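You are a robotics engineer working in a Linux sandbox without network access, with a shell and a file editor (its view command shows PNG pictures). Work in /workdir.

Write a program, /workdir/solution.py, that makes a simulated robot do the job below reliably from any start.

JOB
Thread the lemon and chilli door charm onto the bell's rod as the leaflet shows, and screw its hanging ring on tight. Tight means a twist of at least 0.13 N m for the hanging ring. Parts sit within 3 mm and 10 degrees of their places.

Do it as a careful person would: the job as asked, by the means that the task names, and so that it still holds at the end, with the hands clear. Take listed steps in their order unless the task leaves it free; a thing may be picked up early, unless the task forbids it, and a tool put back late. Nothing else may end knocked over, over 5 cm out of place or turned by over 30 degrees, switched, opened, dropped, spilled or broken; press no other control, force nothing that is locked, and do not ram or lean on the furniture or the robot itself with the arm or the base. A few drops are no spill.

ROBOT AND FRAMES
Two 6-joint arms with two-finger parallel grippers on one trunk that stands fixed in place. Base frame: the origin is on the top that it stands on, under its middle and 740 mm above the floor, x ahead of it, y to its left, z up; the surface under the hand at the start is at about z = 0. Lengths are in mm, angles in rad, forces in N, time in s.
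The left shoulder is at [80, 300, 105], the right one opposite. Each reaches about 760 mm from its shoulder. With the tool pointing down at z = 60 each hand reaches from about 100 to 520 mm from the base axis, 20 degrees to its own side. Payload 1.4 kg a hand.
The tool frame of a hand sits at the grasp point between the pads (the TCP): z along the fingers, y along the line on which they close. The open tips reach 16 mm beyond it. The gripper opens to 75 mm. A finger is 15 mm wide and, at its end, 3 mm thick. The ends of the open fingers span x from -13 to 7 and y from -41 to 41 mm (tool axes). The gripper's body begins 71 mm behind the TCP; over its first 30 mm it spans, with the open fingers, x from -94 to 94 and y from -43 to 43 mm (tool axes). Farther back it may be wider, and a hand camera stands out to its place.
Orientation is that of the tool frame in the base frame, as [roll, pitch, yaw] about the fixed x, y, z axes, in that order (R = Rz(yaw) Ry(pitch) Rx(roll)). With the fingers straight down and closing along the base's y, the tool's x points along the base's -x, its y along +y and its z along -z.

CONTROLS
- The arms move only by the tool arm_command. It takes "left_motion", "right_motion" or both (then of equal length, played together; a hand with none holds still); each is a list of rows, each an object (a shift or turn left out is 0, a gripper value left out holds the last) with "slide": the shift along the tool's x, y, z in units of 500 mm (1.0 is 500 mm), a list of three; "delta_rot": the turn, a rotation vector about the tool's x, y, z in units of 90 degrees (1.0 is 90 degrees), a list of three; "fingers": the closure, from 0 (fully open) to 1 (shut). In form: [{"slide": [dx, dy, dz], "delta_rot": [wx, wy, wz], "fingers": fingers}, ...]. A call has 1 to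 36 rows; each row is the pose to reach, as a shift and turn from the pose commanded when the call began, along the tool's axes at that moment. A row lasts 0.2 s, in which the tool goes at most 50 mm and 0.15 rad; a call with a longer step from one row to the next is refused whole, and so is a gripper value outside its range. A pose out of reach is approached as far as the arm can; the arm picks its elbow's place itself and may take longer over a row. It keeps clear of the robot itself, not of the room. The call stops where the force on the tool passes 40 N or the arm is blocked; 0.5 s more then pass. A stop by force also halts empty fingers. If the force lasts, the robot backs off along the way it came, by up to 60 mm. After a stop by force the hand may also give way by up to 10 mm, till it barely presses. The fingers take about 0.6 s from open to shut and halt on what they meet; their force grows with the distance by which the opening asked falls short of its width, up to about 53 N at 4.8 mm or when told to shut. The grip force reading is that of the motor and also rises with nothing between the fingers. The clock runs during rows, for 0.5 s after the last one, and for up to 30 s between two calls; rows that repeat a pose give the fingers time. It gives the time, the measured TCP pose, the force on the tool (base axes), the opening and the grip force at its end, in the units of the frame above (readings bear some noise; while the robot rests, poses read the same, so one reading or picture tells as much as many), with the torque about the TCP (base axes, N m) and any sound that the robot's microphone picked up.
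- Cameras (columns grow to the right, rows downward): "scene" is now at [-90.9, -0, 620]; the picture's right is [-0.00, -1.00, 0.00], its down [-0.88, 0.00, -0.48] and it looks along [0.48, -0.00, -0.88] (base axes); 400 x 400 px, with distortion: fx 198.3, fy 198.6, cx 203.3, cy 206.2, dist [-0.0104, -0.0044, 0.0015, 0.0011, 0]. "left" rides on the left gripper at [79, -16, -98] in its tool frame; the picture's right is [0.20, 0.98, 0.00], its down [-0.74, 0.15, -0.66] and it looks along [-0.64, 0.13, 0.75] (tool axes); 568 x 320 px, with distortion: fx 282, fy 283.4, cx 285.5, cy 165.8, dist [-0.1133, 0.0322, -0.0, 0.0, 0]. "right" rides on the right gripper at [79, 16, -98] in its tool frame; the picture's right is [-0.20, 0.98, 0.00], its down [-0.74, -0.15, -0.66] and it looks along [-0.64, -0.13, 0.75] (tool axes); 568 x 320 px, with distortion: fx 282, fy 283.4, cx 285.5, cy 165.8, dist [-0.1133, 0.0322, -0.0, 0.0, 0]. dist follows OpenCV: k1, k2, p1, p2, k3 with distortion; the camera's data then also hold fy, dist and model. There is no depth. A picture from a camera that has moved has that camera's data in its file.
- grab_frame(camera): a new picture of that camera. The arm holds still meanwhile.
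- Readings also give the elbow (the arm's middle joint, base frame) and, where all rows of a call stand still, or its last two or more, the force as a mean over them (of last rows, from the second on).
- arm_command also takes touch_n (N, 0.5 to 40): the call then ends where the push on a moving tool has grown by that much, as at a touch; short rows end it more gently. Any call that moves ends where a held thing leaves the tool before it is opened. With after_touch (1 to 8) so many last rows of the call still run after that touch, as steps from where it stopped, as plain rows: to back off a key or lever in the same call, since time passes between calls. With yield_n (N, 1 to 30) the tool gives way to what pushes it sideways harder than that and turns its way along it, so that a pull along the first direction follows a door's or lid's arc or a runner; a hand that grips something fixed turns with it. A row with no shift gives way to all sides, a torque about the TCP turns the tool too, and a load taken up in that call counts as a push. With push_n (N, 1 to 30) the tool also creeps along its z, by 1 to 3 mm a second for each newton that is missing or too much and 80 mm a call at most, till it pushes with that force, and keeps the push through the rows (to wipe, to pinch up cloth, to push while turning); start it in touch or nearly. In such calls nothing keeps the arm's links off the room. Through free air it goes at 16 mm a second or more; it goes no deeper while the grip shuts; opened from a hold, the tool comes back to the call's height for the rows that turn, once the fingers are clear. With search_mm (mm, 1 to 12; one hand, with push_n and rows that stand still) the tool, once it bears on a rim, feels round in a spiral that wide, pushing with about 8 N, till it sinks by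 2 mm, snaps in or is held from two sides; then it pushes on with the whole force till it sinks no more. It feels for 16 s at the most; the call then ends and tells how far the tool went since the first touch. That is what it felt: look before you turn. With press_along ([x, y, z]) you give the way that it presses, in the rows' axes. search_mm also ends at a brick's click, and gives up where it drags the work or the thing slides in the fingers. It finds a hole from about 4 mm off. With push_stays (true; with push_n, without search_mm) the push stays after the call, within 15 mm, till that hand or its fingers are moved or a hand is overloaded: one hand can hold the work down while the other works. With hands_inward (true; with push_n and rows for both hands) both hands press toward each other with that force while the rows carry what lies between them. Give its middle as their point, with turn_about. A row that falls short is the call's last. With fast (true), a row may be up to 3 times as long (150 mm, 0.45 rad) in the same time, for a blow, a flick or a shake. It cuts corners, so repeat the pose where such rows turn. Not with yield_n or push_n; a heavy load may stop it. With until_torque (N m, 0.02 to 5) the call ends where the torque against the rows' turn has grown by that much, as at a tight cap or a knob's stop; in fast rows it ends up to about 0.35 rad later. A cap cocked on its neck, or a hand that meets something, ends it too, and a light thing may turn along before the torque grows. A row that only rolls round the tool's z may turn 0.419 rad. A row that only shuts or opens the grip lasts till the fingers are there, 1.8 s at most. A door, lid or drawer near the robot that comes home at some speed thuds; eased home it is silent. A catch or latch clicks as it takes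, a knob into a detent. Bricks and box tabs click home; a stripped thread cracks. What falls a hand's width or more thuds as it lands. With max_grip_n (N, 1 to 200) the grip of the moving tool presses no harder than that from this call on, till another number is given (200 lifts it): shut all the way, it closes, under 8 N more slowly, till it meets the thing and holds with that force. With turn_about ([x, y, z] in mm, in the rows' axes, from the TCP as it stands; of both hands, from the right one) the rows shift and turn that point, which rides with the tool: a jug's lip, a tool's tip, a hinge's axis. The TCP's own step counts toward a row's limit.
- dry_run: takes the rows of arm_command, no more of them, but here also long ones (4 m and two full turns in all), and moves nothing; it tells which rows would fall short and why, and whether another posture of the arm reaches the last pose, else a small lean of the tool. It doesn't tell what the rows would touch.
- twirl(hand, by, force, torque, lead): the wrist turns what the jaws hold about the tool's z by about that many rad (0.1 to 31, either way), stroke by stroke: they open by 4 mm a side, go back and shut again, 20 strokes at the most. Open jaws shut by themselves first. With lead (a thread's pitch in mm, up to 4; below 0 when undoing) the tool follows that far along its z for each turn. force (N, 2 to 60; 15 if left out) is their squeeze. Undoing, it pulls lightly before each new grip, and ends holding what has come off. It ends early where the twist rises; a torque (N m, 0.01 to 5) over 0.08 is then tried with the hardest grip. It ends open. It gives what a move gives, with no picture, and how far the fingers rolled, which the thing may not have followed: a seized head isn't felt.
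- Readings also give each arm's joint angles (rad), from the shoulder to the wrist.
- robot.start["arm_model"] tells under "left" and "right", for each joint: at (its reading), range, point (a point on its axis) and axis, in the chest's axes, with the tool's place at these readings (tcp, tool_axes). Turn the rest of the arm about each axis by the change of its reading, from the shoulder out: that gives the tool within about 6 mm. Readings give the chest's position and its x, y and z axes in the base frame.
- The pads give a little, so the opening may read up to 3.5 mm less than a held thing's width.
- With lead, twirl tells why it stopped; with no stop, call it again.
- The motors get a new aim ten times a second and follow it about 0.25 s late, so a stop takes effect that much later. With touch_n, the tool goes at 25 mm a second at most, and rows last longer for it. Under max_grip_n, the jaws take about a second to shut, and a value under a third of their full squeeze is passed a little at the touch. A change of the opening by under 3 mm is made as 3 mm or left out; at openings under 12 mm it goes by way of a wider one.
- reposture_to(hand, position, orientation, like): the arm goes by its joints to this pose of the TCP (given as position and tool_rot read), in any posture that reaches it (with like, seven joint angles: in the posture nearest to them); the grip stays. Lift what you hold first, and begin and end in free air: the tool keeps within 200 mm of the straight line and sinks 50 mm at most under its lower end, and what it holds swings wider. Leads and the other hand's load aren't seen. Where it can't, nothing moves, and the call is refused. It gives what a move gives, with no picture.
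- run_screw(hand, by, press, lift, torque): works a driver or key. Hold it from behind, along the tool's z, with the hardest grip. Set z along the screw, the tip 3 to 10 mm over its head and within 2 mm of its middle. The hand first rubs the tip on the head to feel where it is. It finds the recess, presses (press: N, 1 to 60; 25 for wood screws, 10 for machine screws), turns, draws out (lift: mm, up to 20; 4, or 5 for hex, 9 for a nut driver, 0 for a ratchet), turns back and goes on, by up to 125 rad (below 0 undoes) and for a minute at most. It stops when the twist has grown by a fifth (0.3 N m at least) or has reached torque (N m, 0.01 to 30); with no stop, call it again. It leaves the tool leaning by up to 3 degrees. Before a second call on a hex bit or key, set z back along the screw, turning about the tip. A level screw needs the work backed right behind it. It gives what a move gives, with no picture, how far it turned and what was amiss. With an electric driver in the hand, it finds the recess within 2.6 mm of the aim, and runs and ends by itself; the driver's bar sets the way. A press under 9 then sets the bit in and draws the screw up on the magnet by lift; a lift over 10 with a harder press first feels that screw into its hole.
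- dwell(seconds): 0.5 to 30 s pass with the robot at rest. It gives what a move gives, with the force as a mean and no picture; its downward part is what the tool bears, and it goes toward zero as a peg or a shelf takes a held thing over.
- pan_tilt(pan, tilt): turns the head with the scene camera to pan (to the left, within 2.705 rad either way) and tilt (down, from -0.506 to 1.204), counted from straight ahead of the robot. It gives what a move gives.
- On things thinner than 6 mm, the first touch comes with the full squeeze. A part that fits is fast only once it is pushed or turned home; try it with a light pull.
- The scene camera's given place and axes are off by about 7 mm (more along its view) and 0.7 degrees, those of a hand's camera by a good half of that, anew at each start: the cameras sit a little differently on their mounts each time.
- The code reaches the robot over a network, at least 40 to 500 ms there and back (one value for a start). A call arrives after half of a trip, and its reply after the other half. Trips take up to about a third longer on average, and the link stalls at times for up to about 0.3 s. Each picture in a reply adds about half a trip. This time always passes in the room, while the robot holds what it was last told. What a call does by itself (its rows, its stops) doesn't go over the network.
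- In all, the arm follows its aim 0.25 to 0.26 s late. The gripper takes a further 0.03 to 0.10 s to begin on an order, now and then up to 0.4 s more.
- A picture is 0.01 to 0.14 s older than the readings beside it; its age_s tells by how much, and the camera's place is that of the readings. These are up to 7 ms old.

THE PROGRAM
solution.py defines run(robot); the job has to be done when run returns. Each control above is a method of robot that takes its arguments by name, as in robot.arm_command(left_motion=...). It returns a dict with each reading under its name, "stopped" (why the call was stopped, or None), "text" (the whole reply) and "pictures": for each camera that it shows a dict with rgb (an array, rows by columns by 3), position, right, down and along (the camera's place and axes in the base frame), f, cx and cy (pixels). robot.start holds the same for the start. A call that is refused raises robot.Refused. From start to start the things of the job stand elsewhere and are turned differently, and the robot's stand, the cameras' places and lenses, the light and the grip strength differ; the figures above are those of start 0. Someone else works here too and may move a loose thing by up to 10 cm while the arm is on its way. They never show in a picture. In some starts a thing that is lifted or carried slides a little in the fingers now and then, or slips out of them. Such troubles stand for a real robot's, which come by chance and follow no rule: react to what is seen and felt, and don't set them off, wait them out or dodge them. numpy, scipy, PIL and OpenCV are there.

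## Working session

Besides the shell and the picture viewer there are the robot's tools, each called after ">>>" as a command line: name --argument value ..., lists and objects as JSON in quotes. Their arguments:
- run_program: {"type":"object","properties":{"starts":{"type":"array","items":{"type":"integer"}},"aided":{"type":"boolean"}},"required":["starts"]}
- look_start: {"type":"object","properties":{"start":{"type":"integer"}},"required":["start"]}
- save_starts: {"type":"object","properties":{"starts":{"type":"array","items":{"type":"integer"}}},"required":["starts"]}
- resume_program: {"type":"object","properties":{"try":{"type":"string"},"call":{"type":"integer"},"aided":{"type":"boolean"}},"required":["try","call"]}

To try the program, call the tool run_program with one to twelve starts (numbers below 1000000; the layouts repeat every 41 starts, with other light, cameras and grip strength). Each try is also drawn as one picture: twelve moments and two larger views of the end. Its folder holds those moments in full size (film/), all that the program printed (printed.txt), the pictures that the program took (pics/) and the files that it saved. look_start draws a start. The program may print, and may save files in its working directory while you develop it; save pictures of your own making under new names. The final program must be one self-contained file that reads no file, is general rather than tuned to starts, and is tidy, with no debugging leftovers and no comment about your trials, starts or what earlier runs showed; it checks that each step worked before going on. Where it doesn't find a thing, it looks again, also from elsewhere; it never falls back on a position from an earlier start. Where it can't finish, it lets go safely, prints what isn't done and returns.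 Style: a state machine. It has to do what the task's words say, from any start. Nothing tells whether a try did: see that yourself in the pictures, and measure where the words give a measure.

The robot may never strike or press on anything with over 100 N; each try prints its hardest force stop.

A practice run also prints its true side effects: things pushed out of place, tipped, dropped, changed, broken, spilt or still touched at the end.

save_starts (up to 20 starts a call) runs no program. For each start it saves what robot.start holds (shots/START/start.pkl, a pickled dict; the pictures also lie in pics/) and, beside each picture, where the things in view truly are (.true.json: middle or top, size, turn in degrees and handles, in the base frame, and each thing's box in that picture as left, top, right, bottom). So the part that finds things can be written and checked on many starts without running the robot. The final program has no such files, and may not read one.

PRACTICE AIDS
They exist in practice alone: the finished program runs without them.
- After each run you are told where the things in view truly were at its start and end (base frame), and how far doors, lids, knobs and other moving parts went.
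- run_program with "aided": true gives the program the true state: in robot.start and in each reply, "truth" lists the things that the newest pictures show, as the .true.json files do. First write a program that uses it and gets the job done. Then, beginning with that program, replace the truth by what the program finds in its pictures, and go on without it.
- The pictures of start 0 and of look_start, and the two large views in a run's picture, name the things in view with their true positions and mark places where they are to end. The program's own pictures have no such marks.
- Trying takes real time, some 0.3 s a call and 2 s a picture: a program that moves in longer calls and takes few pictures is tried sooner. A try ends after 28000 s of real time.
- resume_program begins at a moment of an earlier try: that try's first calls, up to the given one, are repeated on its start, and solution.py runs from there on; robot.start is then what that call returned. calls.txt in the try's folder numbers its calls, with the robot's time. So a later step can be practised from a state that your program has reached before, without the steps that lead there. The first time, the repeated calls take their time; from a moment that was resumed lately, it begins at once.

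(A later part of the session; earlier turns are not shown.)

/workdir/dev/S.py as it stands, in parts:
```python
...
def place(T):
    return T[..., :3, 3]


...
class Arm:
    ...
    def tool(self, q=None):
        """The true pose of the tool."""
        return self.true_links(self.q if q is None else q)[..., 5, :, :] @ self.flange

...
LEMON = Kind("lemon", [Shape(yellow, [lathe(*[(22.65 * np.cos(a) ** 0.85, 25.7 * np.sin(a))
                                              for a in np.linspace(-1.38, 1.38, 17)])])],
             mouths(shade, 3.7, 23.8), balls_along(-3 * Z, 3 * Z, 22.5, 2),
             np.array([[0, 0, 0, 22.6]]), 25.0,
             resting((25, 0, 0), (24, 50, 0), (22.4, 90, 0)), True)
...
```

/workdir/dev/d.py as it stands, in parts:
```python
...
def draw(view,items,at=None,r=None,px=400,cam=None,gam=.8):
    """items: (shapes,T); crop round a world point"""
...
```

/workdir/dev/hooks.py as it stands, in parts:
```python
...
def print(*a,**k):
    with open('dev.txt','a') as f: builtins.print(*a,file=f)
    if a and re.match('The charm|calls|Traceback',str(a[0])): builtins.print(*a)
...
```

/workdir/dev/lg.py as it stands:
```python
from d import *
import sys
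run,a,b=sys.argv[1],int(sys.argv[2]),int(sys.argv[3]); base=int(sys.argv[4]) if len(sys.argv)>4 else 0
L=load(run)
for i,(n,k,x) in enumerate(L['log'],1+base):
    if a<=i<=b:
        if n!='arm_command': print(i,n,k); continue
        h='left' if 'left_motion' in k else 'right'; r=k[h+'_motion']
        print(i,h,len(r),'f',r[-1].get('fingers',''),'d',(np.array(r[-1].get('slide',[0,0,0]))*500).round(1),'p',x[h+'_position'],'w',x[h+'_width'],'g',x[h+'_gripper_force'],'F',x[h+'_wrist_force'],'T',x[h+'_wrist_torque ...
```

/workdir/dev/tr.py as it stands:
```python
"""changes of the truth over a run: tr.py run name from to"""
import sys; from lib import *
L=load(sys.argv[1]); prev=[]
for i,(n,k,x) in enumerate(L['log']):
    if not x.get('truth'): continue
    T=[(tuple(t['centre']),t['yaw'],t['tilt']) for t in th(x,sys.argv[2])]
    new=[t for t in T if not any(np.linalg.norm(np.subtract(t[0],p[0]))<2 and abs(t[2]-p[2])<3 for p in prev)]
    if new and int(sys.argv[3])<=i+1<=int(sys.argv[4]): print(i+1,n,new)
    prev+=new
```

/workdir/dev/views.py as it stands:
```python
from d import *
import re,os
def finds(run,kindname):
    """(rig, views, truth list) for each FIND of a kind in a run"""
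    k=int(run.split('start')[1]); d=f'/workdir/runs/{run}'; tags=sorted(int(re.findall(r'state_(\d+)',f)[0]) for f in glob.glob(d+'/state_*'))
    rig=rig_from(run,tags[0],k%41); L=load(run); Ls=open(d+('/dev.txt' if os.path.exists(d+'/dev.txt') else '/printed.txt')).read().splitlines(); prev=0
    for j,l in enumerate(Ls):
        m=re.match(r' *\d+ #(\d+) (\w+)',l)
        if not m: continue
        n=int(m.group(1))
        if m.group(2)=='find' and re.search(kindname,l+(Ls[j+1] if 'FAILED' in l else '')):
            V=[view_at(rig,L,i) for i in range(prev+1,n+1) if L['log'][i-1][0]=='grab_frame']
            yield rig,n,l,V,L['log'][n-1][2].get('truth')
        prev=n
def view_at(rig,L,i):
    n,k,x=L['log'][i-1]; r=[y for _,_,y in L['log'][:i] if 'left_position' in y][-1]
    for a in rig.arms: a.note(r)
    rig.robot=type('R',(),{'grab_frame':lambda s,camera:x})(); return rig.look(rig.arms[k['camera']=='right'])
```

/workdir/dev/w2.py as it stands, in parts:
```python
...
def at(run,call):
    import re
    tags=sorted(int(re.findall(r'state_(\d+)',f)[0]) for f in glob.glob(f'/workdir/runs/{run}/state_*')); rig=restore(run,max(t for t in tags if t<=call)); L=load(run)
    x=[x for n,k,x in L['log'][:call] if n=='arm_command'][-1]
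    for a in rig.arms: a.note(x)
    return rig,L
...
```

```bash
cd /workdir/dev && grep -n "#119 " -B9 -A14 ../runs/041_start278/dev.txt | cut -c1-170; grep -n "#135 " -B5 -A14 ../runs/041_start268/dev.txt | cut -c1-170;  grep -n "#366 " -B5 -A16 ../runs/041_start273/dev.txt | cut -c1-170; ls ../runs/041_start2{78,68,73}/sheet*
```

```text
6-   sight 0.97 0.83 [36. 16.] [34. 55.] miss [ 0.3 -0.3  6.1] lean [ 1.2 -1.2] tip [236.4  88.9 208.1]
7-  206 #67 line_up [24s cpu 0] az75 t-65 r-2 depth 145
8-  224 #72 thread [18s cpu 0] 
9-  241 #76 check [17s cpu 0] coal  [236.  88.  69.] err [ 0.2 -1.6  0.7] tilt 0/0 0.84 z 68.7 yaw -1.2 rod [236.0, 90.0, 114.0] y-90.0 t0
10-  258 #81 find [17s cpu 3] lemon [345. 474.  23.] err [-2.1  2.   0.6] tilt 87/101 0.98 left az79 t-23 r-15 w45+16
11-  281 #89 pick [23s cpu 0] w 43.9 lemon [336. 496.  85.] err [-2.9  1.9 -0.2] tilt 92/101
12-   sight 0.72 0.97 [58. 54.] [102.  75.] miss [-0.6 -0.1  6.2] lean [ 0.2 -0.9] tip [235.9  90.2 209.1]
13-   sight 0.73 0.98 [59. 54.] [104.  77.] miss [-0.2  1.   5.5] lean [0.1 0.2] tip [236.   90.5 209. ]
14-  309 #100 line_up [27s cpu 1] az-30 t70 r0 depth 140
15:  356 #119 thread FAILED 
16-THREAD: the lemon did not go over the rod's tip
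17-  356 #120 recover [0s cpu 0] 
18-   sight 0.75 0.99 [61. 55.] [95. 80.] miss [0.2 1.3 8.1] lean [ 0.5 -0.1] tip [235.7  90.  209.4]
19-   sight 0.72 0.99 [60. 52.] [97. 80.] miss [0.  0.9 8.3] lean [-0.3  0.3] tip [236.4  90.8 209.4]
20-  371 #129 line_up [15s cpu 1] az-44 t70 r0 depth 140
21-  419 #148 thread FAILED 
22-THREAD: the lemon did not go over the rod's tip
23-  419 #149 recover [0s cpu 0] 
24-   sight 0.78 0.99 [62. 57.] [91. 67.] miss [0.1 1.6 9.3] lean [ 0.2 -0. ] tip [236.   89.7 209.3]
25-   sight 0.78 0.98 [62. 57.] [92. 65.] miss [-0.1  0.5  9.7] lean [-0.   0.1] tip [236.5  90.3 209.3]
26-  434 #158 line_up [15s cpu 0] az-45 t69 r1 depth 140
27-  481 #177 thread FAILED 
28-THREAD: the lemon did not go over the rod's tip
29-  498 #180 recover FAILED l w7.3 F[-0.9 -0.8 -0.2] q[-1.31  0.16  1.89  1.49  1.54  0.02] 
16-  301 #107 thread [13s cpu 0] 
17-  310 #110 check [9s cpu 0] lemon [286.  42. 105.] err [-0.8  2.   3.5] tilt 0/0 0.86 z 104.5 yaw -6.7 rod [286.0, 40.0, 114.0] y-90.0 t0
18-  336 #118 find [26s cpu 3] green [ 409. -163.   12.] err [-1.3 -1.6  0.5] tilt 0/0 yaw 2 0.81 right az-84 t30 r-0 w17+16
19-  363 #127 pick [27s cpu 0] w 14.7 green [ 407. -161.   69.] err [  3.3 -28.7  -2.3] tilt 0/0 yaw -8
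20-   sight 0.23 0.65 [33. 22.] [31. 60.] miss [-25.   -5.4   6.2] lean [-0.3  7.2] tip [288.1  43.  208.7]
21:  385 #135 line_up FAILED 
22-LINE_UP: the green chilli and the rod don't show as expected
23-  385 #136 recover [0s cpu 0] 
24-   sight 0.28 0.68 [27. 35.] [27. 71.] miss [-25.6  -4.4  10. ] lean [-0.1 -4.7] tip [288.2  44.6 210.3]
25-  394 #142 line_up FAILED 
26-LINE_UP: the green chilli and the rod don't show as expected
27-  394 #143 recover [0s cpu 0] 
28-   sight 0.20 0.60 [27. 15.] [32. 44.] miss [-27.3  -5.9   6.8] lean [-0.1  6.8] tip [288.6  43.8 209.2]
29-  404 #149 line_up FAILED 
30-LINE_UP: the green chilli and the rod don't show as expected
31-  429 #155 recover [24s cpu 1] 
32-  456 #164 find FAILED 
33-FIND: the green chilli could not be measured
34-  456 #164 recover [0s cpu 0] 
35-  467 #168 find [11s cpu 1] green [ 352. -321.    8.] err [-3.2 -1.5  0.5] tilt 0/0 yaw 2 0.82 right az6 t30 r-0 w17+16
68-  848 #341 thread [6s cpu 0] 
69-  858 #344 check [10s cpu 0] green [290.  35. 189.] err [ 1.4 -1.  -0.1] tilt 1/0 yaw -0 0.85 z 188.9 yaw -9.4 rod [287.0, 40.0, 114.0] y-92.0 t0
70-  880 #350 find [22s cpu 5] hangi [361. 237.  13.] err [-1.5 -0.1  0.7] tilt 123/122 yaw -0 0.93 left az1 t-10 r-16 w30+6
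71-  900 #358 pick [20s cpu 0] w 27.1 hangi [361. 236.  69.] err [-1.6  0.5 -1.5] tilt 123/122 yaw 180
72-   sight 0.77 0.34 [94. 36.] [ 4. 11.] miss [1.9 0.4 9.7] lean [ 0.1 -0.2] tip [288.9  39.  206.7]
73:  920 #366 line_up FAILED 
74-LINE_UP: the hanging ring and the rod don't show as expected
75-  920 #367 recover [0s cpu 0] 
76-   sight 0.75 0.40 [100.  40.] [ 6. 12.] miss [-0.3  2.5  7.3] lean [ 1.5 -0.4] tip [288.2  38.4 207.3]
77-  928 #373 line_up FAILED 
78-LINE_UP: the hanging ring and the rod don't show as expected
79-  928 #374 recover [0s cpu 0] 
80-   sight 0.79 0.32 [98. 49.] [ 2. 12.] miss [-0.4  2.6  8.1] lean [ 0.8 -1.4] tip [288.9  38.9 206.8]
81-  936 #380 line_up FAILED 
82-LINE_UP: the hanging ring and the rod don't show as expected
83-  958 #387 recover [23s cpu 0] 
84-  978 #392 find [19s cpu 4] hangi [136. -38.   6.] err [-2.9 -1.6 -0. ] tilt 100/100 yaw 1 0.94 left az-53 t-5 r-0 w30+16
85- 1010 #402 pick [32s cpu 1] w 28.4 hangi [140. -41.  67.] err [-0.3 -0.2  3. ] tilt 101/101 yaw -180
86-   sight 0.70 0.90 [99. 61.] [25. 15.] miss [2.5 0.9 5.9] lean [2.7 1.1] tip [287.2  38.8 208.4]
87-   sight 0.74 0.88 [99. 66.] [28. 15.] miss [-0.2  0.9  7.4] lean [-0.6 -1.5] tip [287.4  39.1 208.7]
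88-   sight 0.74 0.88 [99. 65.] [28. 15.] miss [-0.2 -0.   7.5] lean [-0.8 -1.1] tip [287.2  38.8 208.8]
89- 1034 #416 line_up [24s cpu 1] az-35 t97 r2 depth 17
../runs/041_start268/sheet0.png
../runs/041_start273/sheet0.png
../runs/041_start278/sheet0.png
```

```bash
cd /workdir/dev && python tr.py 041_start278 'resin lemon' 76 200 | head -14;  python tr.py 041_start268 'resin chilli' 112 130 | head; python lg.py 041_start268 119 127 | cut -c1-120; cat > w7.py <<'E'
from w2 import *
from views import view_at
run='041_start278'; ims=[]
rig,L=at(run,81); room=rig.room; part=[p for p in room.loose if p.kind is LEMON][0]; k=part.kind
for i in range(77,90):
    if L['log'][i-1][0]=='grab_frame':
        v=view_at(rig,L,i); ims+=[draw(v,[(k.shapes+k.mouths,part.pose)],place(part.pose) if i<89 else place(rig.arms[0].tool()),45,280)]
a=cv2.imread('../runs/041_start273/sheet0.png'); print(a.shape)
top=np.hstack(ims)[...,::-1]; top=np.pad(top,((0,0),(0,1680-top.shape[1]),(0,0)))
cv2.imwrite('v.png',np.vstack([top,a[280:]]))
E
python w7.py
```

```text
88 arm_command [((339.0, 494.0, 85.0), 3.0, 101)]
90 arm_command [((327.0, 136.0, 215.0), -44.0, 164)]
91 arm_command [((235.0, 89.0, 239.0), -58.0, 166)]
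101 arm_command [((237.0, 88.0, 233.0), -57.0, 163)]
103 arm_command [((236.0, 91.0, 240.0), -57.0, 165)]
105 arm_command [((236.0, 86.0, 233.0), -57.0, 164)]
111 arm_command [((238.0, 91.0, 239.0), -57.0, 165)]
113 arm_command [((239.0, 88.0, 233.0), -57.0, 164)]
115 arm_command [((237.0, 89.0, 241.0), -57.0, 165)]
116 arm_command [((234.0, 92.0, 241.0), -57.0, 165)]
117 arm_command [((236.0, 90.0, 234.0), -57.0, 164)]
133 arm_command [((234.0, 88.0, 241.0), -72.0, 166)]
138 arm_command [((238.0, 90.0, 234.0), -72.0, 165)]
142 arm_command [((238.0, 86.0, 233.0), -72.0, 165)]
123 arm_command [((405.0, -132.0, 11.0), 94.0, 0)]
126 arm_command [((404.0, -132.0, 70.0), 103.0, 0)]
128 arm_command [((302.0, -36.0, 236.0), -146.0, 4)]
129 arm_command [((267.0, 8.0, 223.0), -82.0, 1)]
119 right 22 f  d [-20.8 -12.4 -64.2] p [467.4, -163.5, 175.1] w 74.9 g 0.0 F [-3.4, -1.8, -1.8] T [0.02, -0.05, 0.04]  
120 right 22 f  d [ 86.9 -21.9  51.9] p [409.3, -157.9, 86.4] w 74.9 g 0.1 F [-2.1, -1.3, -0.8] T [0.04, 0.01, 0.01]  
121 right 1 f 0.5653333333333332 d [0 0 0] p [409.7, -159.0, 86.6] w 32.2 g 0.0 F [-1.3, -0.4, 0.8] T [-0.01, -0.01, -0.
122 grab_frame {'camera': 'right'}
123 right 20 f  d [32.9 -0.4 55.4] p [408.6, -156.9, 23.0] w 32.2 g 0.1 F [-1.1, -0.8, -0.2] T [-0.01, 0.01, 0.0]  
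124 right 11 f  d [0.9 0.2 0.9] p [408.9, -156.8, 21.9] w 32.2 g 0.1 F [-0.1, -0.6, 0.6] T [0.01, 0.04, 0.0]  
125 right 1 f 1.0 d [0 0 0] p [409.1, -156.6, 21.5] w 14.7 g 21.3 F [1.0, -0.2, 1.0] T [0.0, -0.01, 0.01]  
126 right 9 f  d [-31.4  -0.7 -54.9] p [407.6, -157.0, 80.8] w 14.7 g 21.4 F [-5.3, -3.7, -3.3] T [0.02, -0.06, 0.06]  
127 grab_frame {'camera': 'right'}
(840, 1680, 3)
```

View /workdir/dev/v.png

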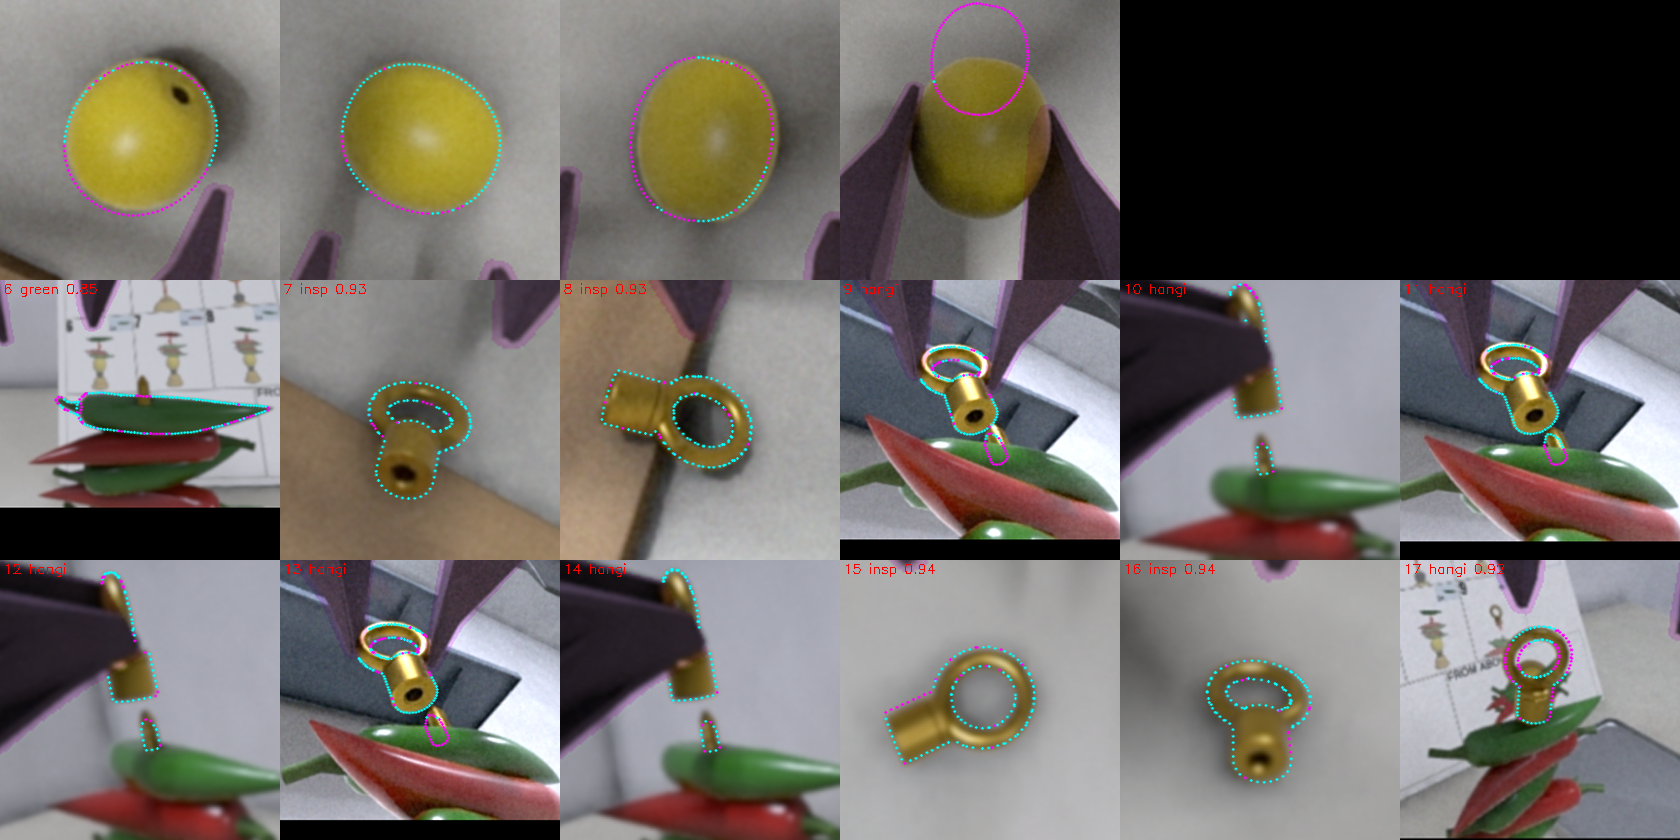

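```bash
cd /workdir && wc -l src/* && cat build.py mk.sh && cat src/00_head.py src/90_job.py
```

```text
    30 src/00_head.py
   119 src/10_geom.py
   132 src/20_arm.py
   295 src/30_shapes.py
   223 src/40_vision.py
   255 src/50_room.py
   159 src/60_rig.py
   206 src/70_survey.py
   296 src/75_parts.py
   286 src/80_plan.py
   263 src/85_hands.py
   138 src/88_ring.py
   293 src/90_job.py
  2695 total
import glob,sys
def source(): return '\n\n\n'.join(open(f).read().strip('\n') for f in sorted(glob.glob('/workdir/src/*.py')))+'\n'
if __name__=='__main__':
    s=source(); open('/workdir/dev/S.py','w').write(s)
    if len(sys.argv)>1:
        if sys.argv[1]=='final': open('/workdir/solution.py','w').write(s)
        else: open('/workdir/solution.py','w').write(s+'\n\n'+open('/workdir/dev/hooks.py').read()+'\n\n'+open(f'/workdir/dev/{sys.argv[1]}.py').read())
#!/bin/sh
# dev build; optional argument: the RESUME tuple
cd /workdir; { echo "RESUME=${1:-None}"; tail -n +2 dev/j.py; } > dev/jr.py; python build.py jr; python -c "import solution"
"""Thread the lemon and chilli door charm onto the bell's rod and screw its ring on tight.

The program is a state machine (class Job).  It finds the things in the pictures by fitting
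their outlines, calibrates both arms on the threading block, and then takes each part in the
leaflet's order.  One hand threads the part while the other hand's camera watches the rod.

Lengths are in mm and angles in rad.  Poses are 4 x 4 matrices in the base frame.
"""
import contextlib
import enum
import itertools
import re
from collections import namedtuple
from dataclasses import dataclass

import cv2
import numpy as np
from scipy.linalg import block_diag
from scipy.optimize import least_squares
from scipy.sparse.csgraph import dijkstra
from scipy.spatial.distance import cdist
from scipy.spatial.transform import Rotation


class Setback(Exception):
    """A step did not work out as planned.  The weight tells how much that counts."""

    def __init__(self, what, weight=1):
        super().__init__(what)
        self.weight = weight
# ------------------------------------------------------------------------------ the job

class State(enum.Enum):
    SURVEY = enum.auto()              # find the big things from the head
    CALIBRATE = enum.auto()           # find the arms' errors by looking at the block
    FIND = enum.auto()                # find and measure the next part, and plan its way
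    PICK = enum.auto()
    LAY_DOWN = enum.auto()            # put it where it can be taken better
    LINE_UP = enum.auto()
    THREAD = enum.auto()
    CHECK = enum.auto()               # see how it sits on the rod
    PUSH_DOWN = enum.auto()           # free a part that is stuck above its seat
    STRAIGHTEN = enum.auto()          # turn the threaded chillies as the leaflet shows them
    RUN_DOWN = enum.auto()            # screw the ring down till it is seated
    TIGHTEN = enum.auto()
    SQUARE_UP = enum.auto()           # turn the charm on till it faces as it did
    RECOVER = enum.auto()
    GIVE_UP = enum.auto()
    CLEAR = enum.auto()               # take the hands away
    DONE = enum.auto()


class Job:
    """The state machine.  Each state is a method that returns the next state."""

    HEAD_POSES = [(0, 1.07), (0.25, 1.0), (-0.25, 1.0), (0, 0.85)]
    MOST_SETBACKS, MOST_STRAIGHTENINGS, MOST_STROKES = 24, 20, 30
    MOST_ASKEW = 5 * DEG
    SLACKS = 0, 0.35, 0.7, 1, 1.3, 2, 2.6, 3.2, 3.8

    def __init__(self, robot):
        self.rig = Rig(robot)
        self.room, self.scout = self.rig.room, Scout(self.rig)
        self.hands = Hands(self.rig, self.scout)
        self.count = 0                # steps whose part has been seen in its place
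        self.setbacks = 0             # failures and detours since the last progress
        self.straightenings = 0
        self.failed = None            # the state that met the last setback
        self.last_seen = None         # where the present part was laid down or lost
        self.planner = self.part = self.reach = self.descent = self.screwing = None
        self.direct = False           # whether the present grip is meant for threading
        self.facing = None            # the top chilli's yaw before the ring was turned
        self.tight = False
        self.remarks = []

    def run(self):
        state = State.SURVEY
        while state is not State.DONE:
            try:
                state = getattr(self, state.name.lower())()
            except Setback as setback:
                print(f"{state.name}: {setback}")
                self.setbacks += setback.weight
                if state is not State.RECOVER:
                    self.failed = state
                state = State.RECOVER
            if self.setbacks > self.MOST_SETBACKS:
                self.setbacks, state = 0, State.GIVE_UP

    @property
    def step(self):
        return STEPS[self.count]

    def survey(self):
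        rig, room = self.rig, self.room
        if self.setbacks:
            rig.turn_head(*self.HEAD_POSES[self.setbacks % len(self.HEAD_POSES)])
        find_furniture(rig.look_from_head(), room, rig.rng)
        room.choose_parking()
        for arm in room.arms:
            rig.park(arm)
        find_furniture(rig.look_from_head(), room, rig.rng)
        if (room.board is None or room.tray is None) and self.setbacks < 3:
            raise Setback("the board or the tray is not in sight")
        return State.CALIBRATE

    def calibrate(self):
        rig, room, sightings = self.rig, self.room, []
        for arm in room.arms:
            rig.park(room.other(arm))
            sightings += filter(None, [sight_fingers(rig, arm)])
            visited, wanted = [], len(sightings) + 6
            while len(sightings) < wanted:
                q = block_viewpoint(rig, arm, visited)
                if q is None or len(visited) == 10:
                    raise Setback(f"the {arm.name} hand's camera does not find the block")
                visited.append(q)
                rig.travel(arm, q)
                sightings += filter(None, [sight_block(rig, arm)])
                if len(sightings) > wanted - 6:
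                    misfits = calibrate(room, sightings)
        if np.median(misfits) > 8:
            raise Setback("the sightings of the block do not agree")
        views = [s.view for s in sightings if s.q is not None]
        for s in sightings:
            if s.q is not None:
                s.view.pose, s.view.spread = s.arm.tool(s.q) @ s.arm.lens, View.SPREAD
        refine_furniture(views, room, rig.rng)
        self.setbacks = room.caution = 0
        return State.FIND

    def find(self):
        room, kind = self.room, self.step.kind
        if self.planner is None or self.planner.step is not self.step:
            self.planner = Planner(room, self.step)
        planner = self.planner
        home = room.tray if kind in CHILLIES else room.board
        near = place(room.block if home is None else home)
        parts = self.scout.search(kind, near if self.last_seen is None else self.last_seen)
        parts.sort(key=lambda part: -planner.pick_for_rod(part)[0])
        for part in parts:
            self.part = self.scout.inspect(part)
            self.reach = planner.pick_for_rod(self.part)[1]
            self.direct = self.reach is not None and self.reach.cost < 3
            if self.direct:
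                return State.PICK
            for slack in self.SLACKS:
                self.reach = planner.pick_for_table(self.part, slack, self.rig.permits)
                if self.reach:
                    return State.PICK
        raise Setback(f"no {kind.name} can be taken as it lies")

    def pick(self):
        self.hands.pick(self.part, self.reach)
        self.hands.measure_grasp(self.reach.arm)
        return State.LINE_UP if self.direct else State.LAY_DOWN

    def lay_down(self):
        arm, part, planner = self.reach.arm, self.part, self.planner
        _, reach = planner.set_down(arm, part, inverse(arm.grasp), self.reach.width,
                                    planner.rest_places(part))
        if reach:
            self.hands.lay_down(reach)
        else:
            self.hands.put_away(arm)
        self.last_seen = place(part.pose)
        self.setbacks += 1
        return State.FIND

    def line_up(self):
        arm = self.reach.arm
        self.descent = self.planner.descent(arm, inverse(arm.grasp), self.reach.width, 0.01)
        if self.descent.top is None:
            return State.LAY_DOWN
        self.hands.line_up(arm, self.descent)
        return State.THREAD

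    def thread(self):
        self.hands.thread(self.reach.arm, self.descent)
        if self.screwing:
            self.screwing.run = 0.0
        return State.CHECK

    def check(self):
        room, step = self.room, self.step
        seen = self.scout.inspect_rod(step, self.reach.arm)
        if seen is None:
            room.threaded.pop()
            room.seen[:], self.last_seen = False, place(room.rod)
            raise Setback(f"the {step.kind.name} is not on the rod")
        self.part = room.threaded[-1] = seen
        if seen.pose[2, 3] > step.seat + 5 + self.setbacks / 6:
            return State.PUSH_DOWN
        self.count, self.last_seen = self.count + 1, None
        if step.kind is RING:
            return State.STRAIGHTEN
        self.setbacks = room.caution = 0
        askew = abs(self.turn_wanted(step, seen)) > self.MOST_ASKEW
        return State.STRAIGHTEN if askew else State.FIND

    def turn_wanted(self, step, part):
        return 0.0 if step.yaw is None else wrap(step.yaw - self.room.yaw_of(part.pose))

    def push_down(self):
        reach = self.planner.regrip(self.part)
        if reach is None:
            raise Setback(f"the {self.part.kind.name} can't be reached on the rod")
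        self.hands.push_down(reach)
        self.setbacks += 1
        return State.CHECK

    def straighten(self):
        """Nudge the lowest chilli that is askew; those above it may ride along."""
        onward = State.FIND if self.count < len(STEPS) else State.RUN_DOWN
        self.straightenings += 1
        if self.straightenings > self.MOST_STRAIGHTENINGS:
            self.remarks.append("the chillies may not all be turned as the leaflet shows")
            return onward
        for step, part in self.scout.inspect_chillies(self.reach.arm):
            turn = np.clip(self.turn_wanted(step, part), -35 * DEG, 35 * DEG)
            if abs(turn) > self.MOST_ASKEW:
                self.hands.nudge(*plan_nudge(self.room, part, turn))
                part.pose = part.pose @ pose(rot(Z, turn))
                return State.STRAIGHTEN
        return onward

    def run_down(self):
        screwing = self.screwing = self.screwing or Screwing(self.rig)
        screwing.sight()
        if self.facing is None:
            self.facing = self.room.yaw_of(screwing.chilli.pose)
        for _ in range(self.MOST_STROKES):
            twist, turn = screwing.stroke(-np.pi)
            if turn > -12 * DEG:
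                screwing.idle_twist.append(twist)
            elif screwing.run > 4 * np.pi or screwing.gap_below() < 1.5:
                return State.TIGHTEN
            else:
                for _ in range(4):
                    screwing.stroke(np.pi)
                raise Setback("the ring bound before it was down")
        raise Setback("the ring does not run down its thread")

    def tighten(self):
        screwing = self.screwing
        for push in (15, 18, 20):
            for _ in range(3):
                if not screwing.lies_for_tightening():
                    screwing.stroke(-np.pi, 0.5)
            twist, turn = screwing.stroke(-np.pi, push)
            twist -= np.median(screwing.idle_twist or [0.12])
            if turn < -15 * DEG and twist > 1.3 * TIGHT_NM:
                self.tight = True
                return State.SQUARE_UP
        raise Setback(f"the ring took a twist of only {twist:.2f} N m")

    def square_up(self):
        screwing = self.screwing
        if not screwing.arm.way_out:
            screwing.sight()
        for strokes in range(10):
            turn = wrap(self.facing + RING_DRAG - self.room.yaw_of(screwing.chilli.pose))
            if abs(turn) < (2 + strokes / 4) * DEG:
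                return State.CLEAR
            screwing.stroke(turn - 2 * np.pi * (turn > 20 * DEG), 0.5)
        raise Setback("the charm does not turn to face as it did")

    def recover(self):
        """Get the hands out of close quarters, and go on from what is in them and on the rod."""
        rig, room = self.rig, self.room
        if self.failed in (State.SURVEY, State.CALIBRATE):
            return State.SURVEY
        for arm in room.arms:
            if arm.load and arm.width < (7 if self.failed is State.THREAD else 2):
                self.note_loss(arm)
            rig.withdraw(arm)
        for arm in room.arms:
            if arm.load and arm.width > arm.held_width - 4 and self.setbacks % 3:
                self.hands.measure_grasp(arm)
                return State.LINE_UP if self.direct else State.LAY_DOWN
            if arm.load:
                self.hands.put_away(arm)
                self.last_seen = place(self.part.pose)
        if self.tight:
            return State.SQUARE_UP
        self.count = min(self.count, len(STEPS) - 1)
        return State.CHECK if len(room.threaded) > self.count else State.FIND

    def note_loss(self, arm):
        """A part that slipped out lies anywhere below, or on the rod if it was lost over it."""
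        self.last_seen = place(arm.tool() @ arm.grasp) * [1, 1, 0]
        self.room.seen[:] = False
        if norm(self.last_seen - place(self.room.rod)) < 12:
            self.rig.set_opening(arm, arm.held_width + LET_GO + 1)
            self.hands.hand_over_to_rod(arm)
        arm.load = None

    def give_up(self):
        for arm in 3 * self.room.arms:
            if arm.load:
                with contextlib.suppress(Setback):
                    self.hands.put_away(arm)
        self.remarks += [f"step {number}, the {step.kind.name}, is not on the rod"
                         for number, step in enumerate(STEPS, 1)
                         if number > len(self.room.threaded)]
        self.remarks.append("the charm is turned askew" if self.tight else "the ring is not tight")
        return State.CLEAR

    def clear(self):
        for arm in self.room.arms if self.room.block is not None else []:
            try:
                self.rig.park(arm)
            except Setback as setback:
                self.remarks.append(f"a hand may not be clear: {setback}")
        for remark in self.remarks:
            print("Not done:", remark)
        if not self.remarks:
            print("The charm is threaded and its ring is tight.")
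        return State.DONE


def run(robot):
    Job(robot).run()
```

```bash
cd /workdir && cat src/85_hands.py
```

```text
# ------------------------------------------------------------------------------ handling parts

IN_HAND = (2.5, 0.4, 2.5, 2.5 * DEG, 7 * DEG, 2.5 * DEG)      # spread of a grasp, in tool axes
LOW_SHAKE = np.array([1.0, 1.0, 0.3])
PECKS = 2 * np.array([0 * X, X, -X, Y, -Y])                   # where a hole is tried for the rod


class Hands:
    """Picks parts up, lays them down and threads them."""

    def __init__(self, rig, scout):
        self.rig, self.scout, self.room = rig, scout, rig.room

    def go_down(self, arm, above, near, goal):
        """Lower the tool to a goal close over the table.  Returns by how much it falls short."""
        arm.way_out = [near, above]
        if not self.rig.glide(arm, near, goal, mm=8, shake=LOW_SHAKE):
            raise Setback(f"the {arm.name} hand was stopped on its way down")
        return place(goal) - place(arm.tool())

    def sight_below(self, part, reach):
        """The part's pose as the hand that hovers over it sees it."""
        view, kind, bodies = self.rig.look(reach.arm).pin(), part.kind, []
        for shift in np.vstack([0 * Z, hoop(0 * Z, Z, 6, 6)]) - 0.7 * part.sunk * Z:
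            bodies.append(Body(kind.shapes + kind.mouths, shifted(reach.frame, shift),
                               (3, 3, 1, 0.005, 0.005, 2 * DEG)))
            fit(bodies[-1:], [view], (8, 6, 4, 3, 2))
        body = max(bodies, key=lambda body: body.support + 0.1 * (body is bodies[0]))
        if body.support < 0.55 or norm(place(body.pose - reach.frame)) > 11:
            self.room.forget(part)
            self.scout.take_stock(view)
            raise Setback(f"the {kind.name} is not where it lay")
        return body.pose

    def pick(self, part, reach):
        rig, arm, kind = self.rig, reach.arm, part.kind
        rig.park(self.room.other(arm))
        rig.travel(arm, arm.solve(reach.way[0]))
        rig.set_opening(arm, reach.opening)
        seen = self.sight_below(part, reach)
        above, near, goal = seen @ inverse(reach.frame) @ reach.way
        miss = self.go_down(arm, above, near, goal)
        if miss[2] < -6:
            self.room.forget(part)
            raise Setback(f"the fingers met something on their way to the {kind.name}")
        if norm(miss) > 0.9:
            rig.glide(arm, shifted(rig.aimed_at(arm), np.clip(miss, -2, 2)), shake=0.6 * LOW_SHAKE)
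        rig.grip(arm)
        if not -5 < arm.width - reach.width < 2:
            rig.set_opening(arm, reach.opening)
            self.room.forget(part)
            raise Setback(f"the fingers did not close on the {kind.name}")
        miss = (place(goal) - place(arm.tool())) @ axes(goal)
        arm.grasp = shifted(inverse(goal) @ seen, miss * [1, 0, 1])
        arm.load, arm.held_width = part, arm.width
        self.room.loose.remove(part)
        rig.withdraw(arm)
        self.check_load(arm)

    def check_load(self, arm):
        if arm.width < arm.held_width - 4:
            raise Setback(f"the {arm.load.kind.name} slipped out of the fingers")

    def held_body(self, arm, slide=np.zeros(6)):
        """The held part; the hand's shadow may turn any of it nearly black."""
        kind = arm.load.kind
        shapes = [Shape(lambda rgb, lit=shape.colour: np.maximum(lit(rgb), shade(rgb)),
                        [shape.corners[piece] for piece in shape.pieces]) for shape in kind.shapes]
        spread = np.array(IN_HAND) * ([1, 1, 1, 0.3, 0.12, 0.3] if kind is LEMON else 1)
        return Body(shapes, arm.tool() @ nudged(arm.grasp, slide), spread, axes(arm.tool()))

    def measure_grasp(self, arm):
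        """See in the hand's own camera how the part sits in the fingers."""
        self.check_load(arm)
        view, bodies = self.rig.look(arm).pin(), []
        for x, z, pitch in [(0, 0, 0), *itertools.product((-5, 5), (-4, 5), (-0.3, 0, 0.3))]:
            bodies.append(self.held_body(arm, np.array([x, 0, z, 0, pitch, 0])))
            fit(bodies[-1:], [view], (10, 7, 5, 3, 2))
            if bodies[-1].support > 0.75:
                break
        body = max(bodies, key=lambda body: body.support + 0.15 * (body is bodies[0]))
        if body.support > 0.5:
            arm.grasp = inverse(arm.tool()) @ body.pose
        return body.support

    def headroom(self, arm, tools):
        """How high the lowest spot of the hand and its load is, for each of the tool's poses."""
        balls = moved_balls(tools, np.vstack([moved_balls(arm.grasp, arm.load.kind.balls),
                                              hand_balls(arm.side, arm.width)]))
        return np.min(balls[..., 2] - balls[..., 3], axis=-1)

    def lay_down(self, reach):
        """Bring the held part into light touch with the table, and let go of it."""
        rig, arm, part = self.rig, reach.arm, reach.arm.load
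        rig.park(self.room.other(arm))
        rig.travel(arm, arm.solve(reach.way[0]))
        self.measure_grasp(arm)
        above, near, goal = reach.way
        goal = shifted(goal, -self.headroom(arm, goal) * Z)
        self.go_down(arm, above, near, shifted(goal, -3.5 * Z))
        self.check_load(arm)
        part.pose, arm.load = goal @ arm.grasp, None
        self.room.loose.append(part)
        rig.set_opening(arm, reach.opening)
        rig.withdraw(arm)

    def put_away(self, arm):
        """Lay the held part down on any open spot of the table, as low as the grasp allows."""
        spots = self.room.open_spots(arm.load, 70, unseen=True)
        tools = pose(tool_axes(0, np.arange(-20, 46, 5) * DEG))
        tools = shifted(tools, -self.headroom(arm, tools)[:, None] * Z)
        tool = tools[np.argmin(place(tools @ arm.grasp)[:, 2] + 5 * tools[:, 2, 2])]
        goals = pose(rot(Z, heading(spots - arm.point[0])), spots) @ tool
        above = arm.solve(shifted(goals, (SAFE_HEIGHT + 20) * Z))
        known = cdist(spots, TABLE_SPOTS[self.room.seen]).min(axis=1, initial=1) < 1
        merit = ease(arm, above) + known - norm(spots - place(arm.tool())) / 400
        for height in (8, 40):
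            low = arm.solve(shifted(goals, height * Z))
            merit[(self.room.spare(arm, low, arm.width, []) < 0) | (arm.leeway(low) < 0.05)] -= 9
        self.rig.park(self.room.other(arm))
        q = self.rig.first_free(arm, above, merit)
        if q is None:
            raise Setback(f"there is no room to put the {arm.load.kind.name} down")
        way = shifted(arm.tool(q), -np.array([[0], [SAFE_HEIGHT], [SAFE_HEIGHT + 20]]) * Z)
        arm.held_width = arm.width
        self.lay_down(Reach(arm, None, way, arm.width, arm.width + 16))

    def post_watcher(self, arm, tools):
        """Put the other hand's camera where it sees the rod's top across the own camera's view."""
        rig, watcher = self.rig, self.room.other(arm)
        tip = mapped(self.room.rod, ROD_TOP * Z)
        rig.set_opening(watcher, FULL_OPENING)
        q = rig.viewpoints(watcher, tip, (175, 250), (35, 70), (10, 22), 22, 4000)
        sight = tip - place(watcher.tool(q) @ watcher.lens)
        own = heading(tip - place(tools[0] @ arm.lens))
        points = np.vstack([mapped(tools[0] @ arm.grasp, arm.load.kind.shapes[0].corners[::7]),
                            np.linspace(tip, tip - 20 * Z, 20)])
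        merit = (np.abs(np.sin(heading(sight) - own)) - norm(sight) / 400
                 - 1.5 * np.abs(unit(sight)[:, 2] + 0.12)
                 + 3 * rig.would_show(watcher, q, points).mean(axis=1))
        post = rig.first_free(watcher, q, merit, np.vstack([arm.q, arm.solve(tools)]))
        if post is None:
            raise Setback("there is no place from which to watch the rod")
        rig.travel(watcher, post)

    def sight_on_rod(self, arm, doubt):
        """Fit the held part and the rod in both hands' pictures, relative to the holding hand.

        The doubt is the spread of the rod's known place.
        """
        self.check_load(arm)
        room, watcher = self.room, self.room.other(arm)
        own, side = self.rig.look(arm).pin(), self.rig.look(watcher)
        side.spread, hidden = np.repeat([2, 0.4 * DEG], 3), side.hidden
        hand = [mapped(arm.tool(), piece) for piece in hand_pieces(arm.width)]
        part = self.held_body(arm)
        step = STEPS[len(room.threaded)]
        rod = Body(rod_shapes(min(step.seat - step.kind.half + 8, ROD_TOP - 9)), room.rod,
                   (doubt, doubt, doubt, 0.03 * DEG, 0.03 * DEG, 1e-4))
        for margin, reaches in ((6, (9, 7, 5, 4)), (2, (3, 2, 2))):
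            side.hidden = hidden | side.cover(hand, margin)
            side.pose = fit([part, rod], [own, side], reaches)[1]
        self.debug = own, side, part, rod
        if part.support < 0.45 or rod.support < 0.4:
            raise Setback(f"the {arm.load.kind.name} and the rod don't show as expected")
        arm.grasp, room.rod = inverse(arm.tool()) @ part.pose, rod.pose
        return part.pose

    def over_rod(self, arm, top):
        """The tool's pose that holds the part upright over the rod, turned as in top."""
        spot = mapped(self.room.rod, (ROD_TOP + TIP_GAP + arm.load.kind.half) * Z)
        return pose(axes(top), spot) @ inverse(arm.grasp)

    def line_up(self, arm, descent):
        """Bring the part's hole right over the rod's tip."""
        rig, kind = self.rig, arm.load.kind
        tool = self.over_rod(arm, descent.top)
        # A chilli first waits beside the rod, where it does not hide it.
        asides = np.outer([-24, 24], descent.top[:3, 1]) if kind in CHILLIES else [4 * Z]
        q = arm.solve(shifted(tool, np.vstack([asides, 0 * Z])))
        rig.travel(arm, q[np.argmax(np.minimum(arm.leeway(q), LEEWAY))])
        self.measure_grasp(arm)
        self.post_watcher(arm, shifted(tool, np.linspace(0, -descent.depth, 3)[:, None] * Z))
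        self.sight_on_rod(arm, 2.5)
        for gain in (1, 1, 0.7, 0.6, 0.5, 0.5, 0.5):
            step = gain * step_between(arm.tool(), self.over_rod(arm, descent.top))
            rig.glide(arm, nudged(rig.aimed_at(arm), step), mm=8, shake=0.9)
            held = self.sight_on_rod(arm, 0.6)
            miss = mapped(held, -kind.half * Z) - mapped(self.room.rod, ROD_TOP * Z)
            upright = angle_between(held[:3, 2], Z) < 2.5 * DEG
            if upright and norm(miss[:2]) < (0.6 if kind is RING else 1.1):
                return
        if norm(miss[:2]) > 1.3:
            raise Setback(f"the {kind.name} could not be lined up with the rod")

    def lower(self, arm, goal, wiggles=2):
        """Slide the held part down the rod.  Returns whether the hand got down to the goal."""
        for shake in [0.0] + wiggles * [np.array([1.8, 1.8, 0])]:
            if not self.rig.glide(arm, goal, mm=4, shake=shake):
                return False
            if arm.tool()[2, 3] < goal[2, 3] + 4:
                return True
        return False

    def thread(self, arm, descent):
        """Lower the lined-up part down the rod, and let go of it."""
        rig, part, lined_up = self.rig, arm.load, self.rig.aimed_at(arm)
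        to_seat = (lined_up @ arm.grasp)[2, 3] - STEPS[len(self.room.threaded)].seat
        depth = min(descent.depth, to_seat - 1)
        for offset in PECKS:
            top = shifted(lined_up, axes(descent.top) @ offset)
            if offset.any():
                rig.glide(arm, top, shake=0.9)
            arm.way_out = [top]
            self.check_load(arm)
            if self.lower(arm, shifted(top, -min(depth, TIP_GAP + 8) * Z), 1):
                break
            self.check_load(arm)
            rig.withdraw(arm)
        else:
            raise Setback(f"the {part.kind.name} did not go over the rod's tip")
        if depth > TIP_GAP + 8:
            self.lower(arm, shifted(top, -depth * Z))
        rig.set_opening(arm, arm.held_width + LET_GO + 1)
        self.hand_over_to_rod(arm)
        rig.withdraw(arm)

    def hand_over_to_rod(self, arm):
        """Note that the part which was held should now sit on the rod."""
        part, arm.load = arm.load, None
        yaw = self.room.yaw_of(arm.tool() @ arm.grasp)
        part.pose = self.room.on_rod(STEPS[len(self.room.threaded)].seat, yaw)
        self.room.threaded.append(part)

    def push_down(self, reach):
        """Take a part that is stuck on the rod, and slide it down."""
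        rig, arm = self.rig, reach.arm
        above, taken, seated = reach.way
        rig.park(self.room.other(arm))
        rig.set_opening(arm, reach.opening)
        rig.travel(arm, arm.solve(above))
        arm.way_out = [above]
        if not self.lower(arm, taken, 0):
            raise Setback(f"the {arm.name} hand was stopped on its way down")
        rig.grip(arm)
        try:
            self.lower(arm, seated)
        finally:
            rig.set_opening(arm, reach.opening)
        rig.withdraw(arm)

    def nudge(self, arm, way):
        """Push a threaded chilli round; the way's last two poses lead off it."""
        rig = self.rig
        rig.park(self.room.other(arm))
        rig.grip(arm)
        rig.travel(arm, arm.solve(way[0]))
        arm.way_out = [way[1], way[0]]
        if not (rig.glide(arm, way[1], mm=6, shake=0.9) and rig.glide(arm, *way[2:-2], mm=3)):
            raise Setback(f"the {arm.name} hand was stopped on its way to the chilli")
        arm.way_out = list(way[-2:])
        rig.withdraw(arm)
        rig.set_opening(arm, FULL_OPENING)
```

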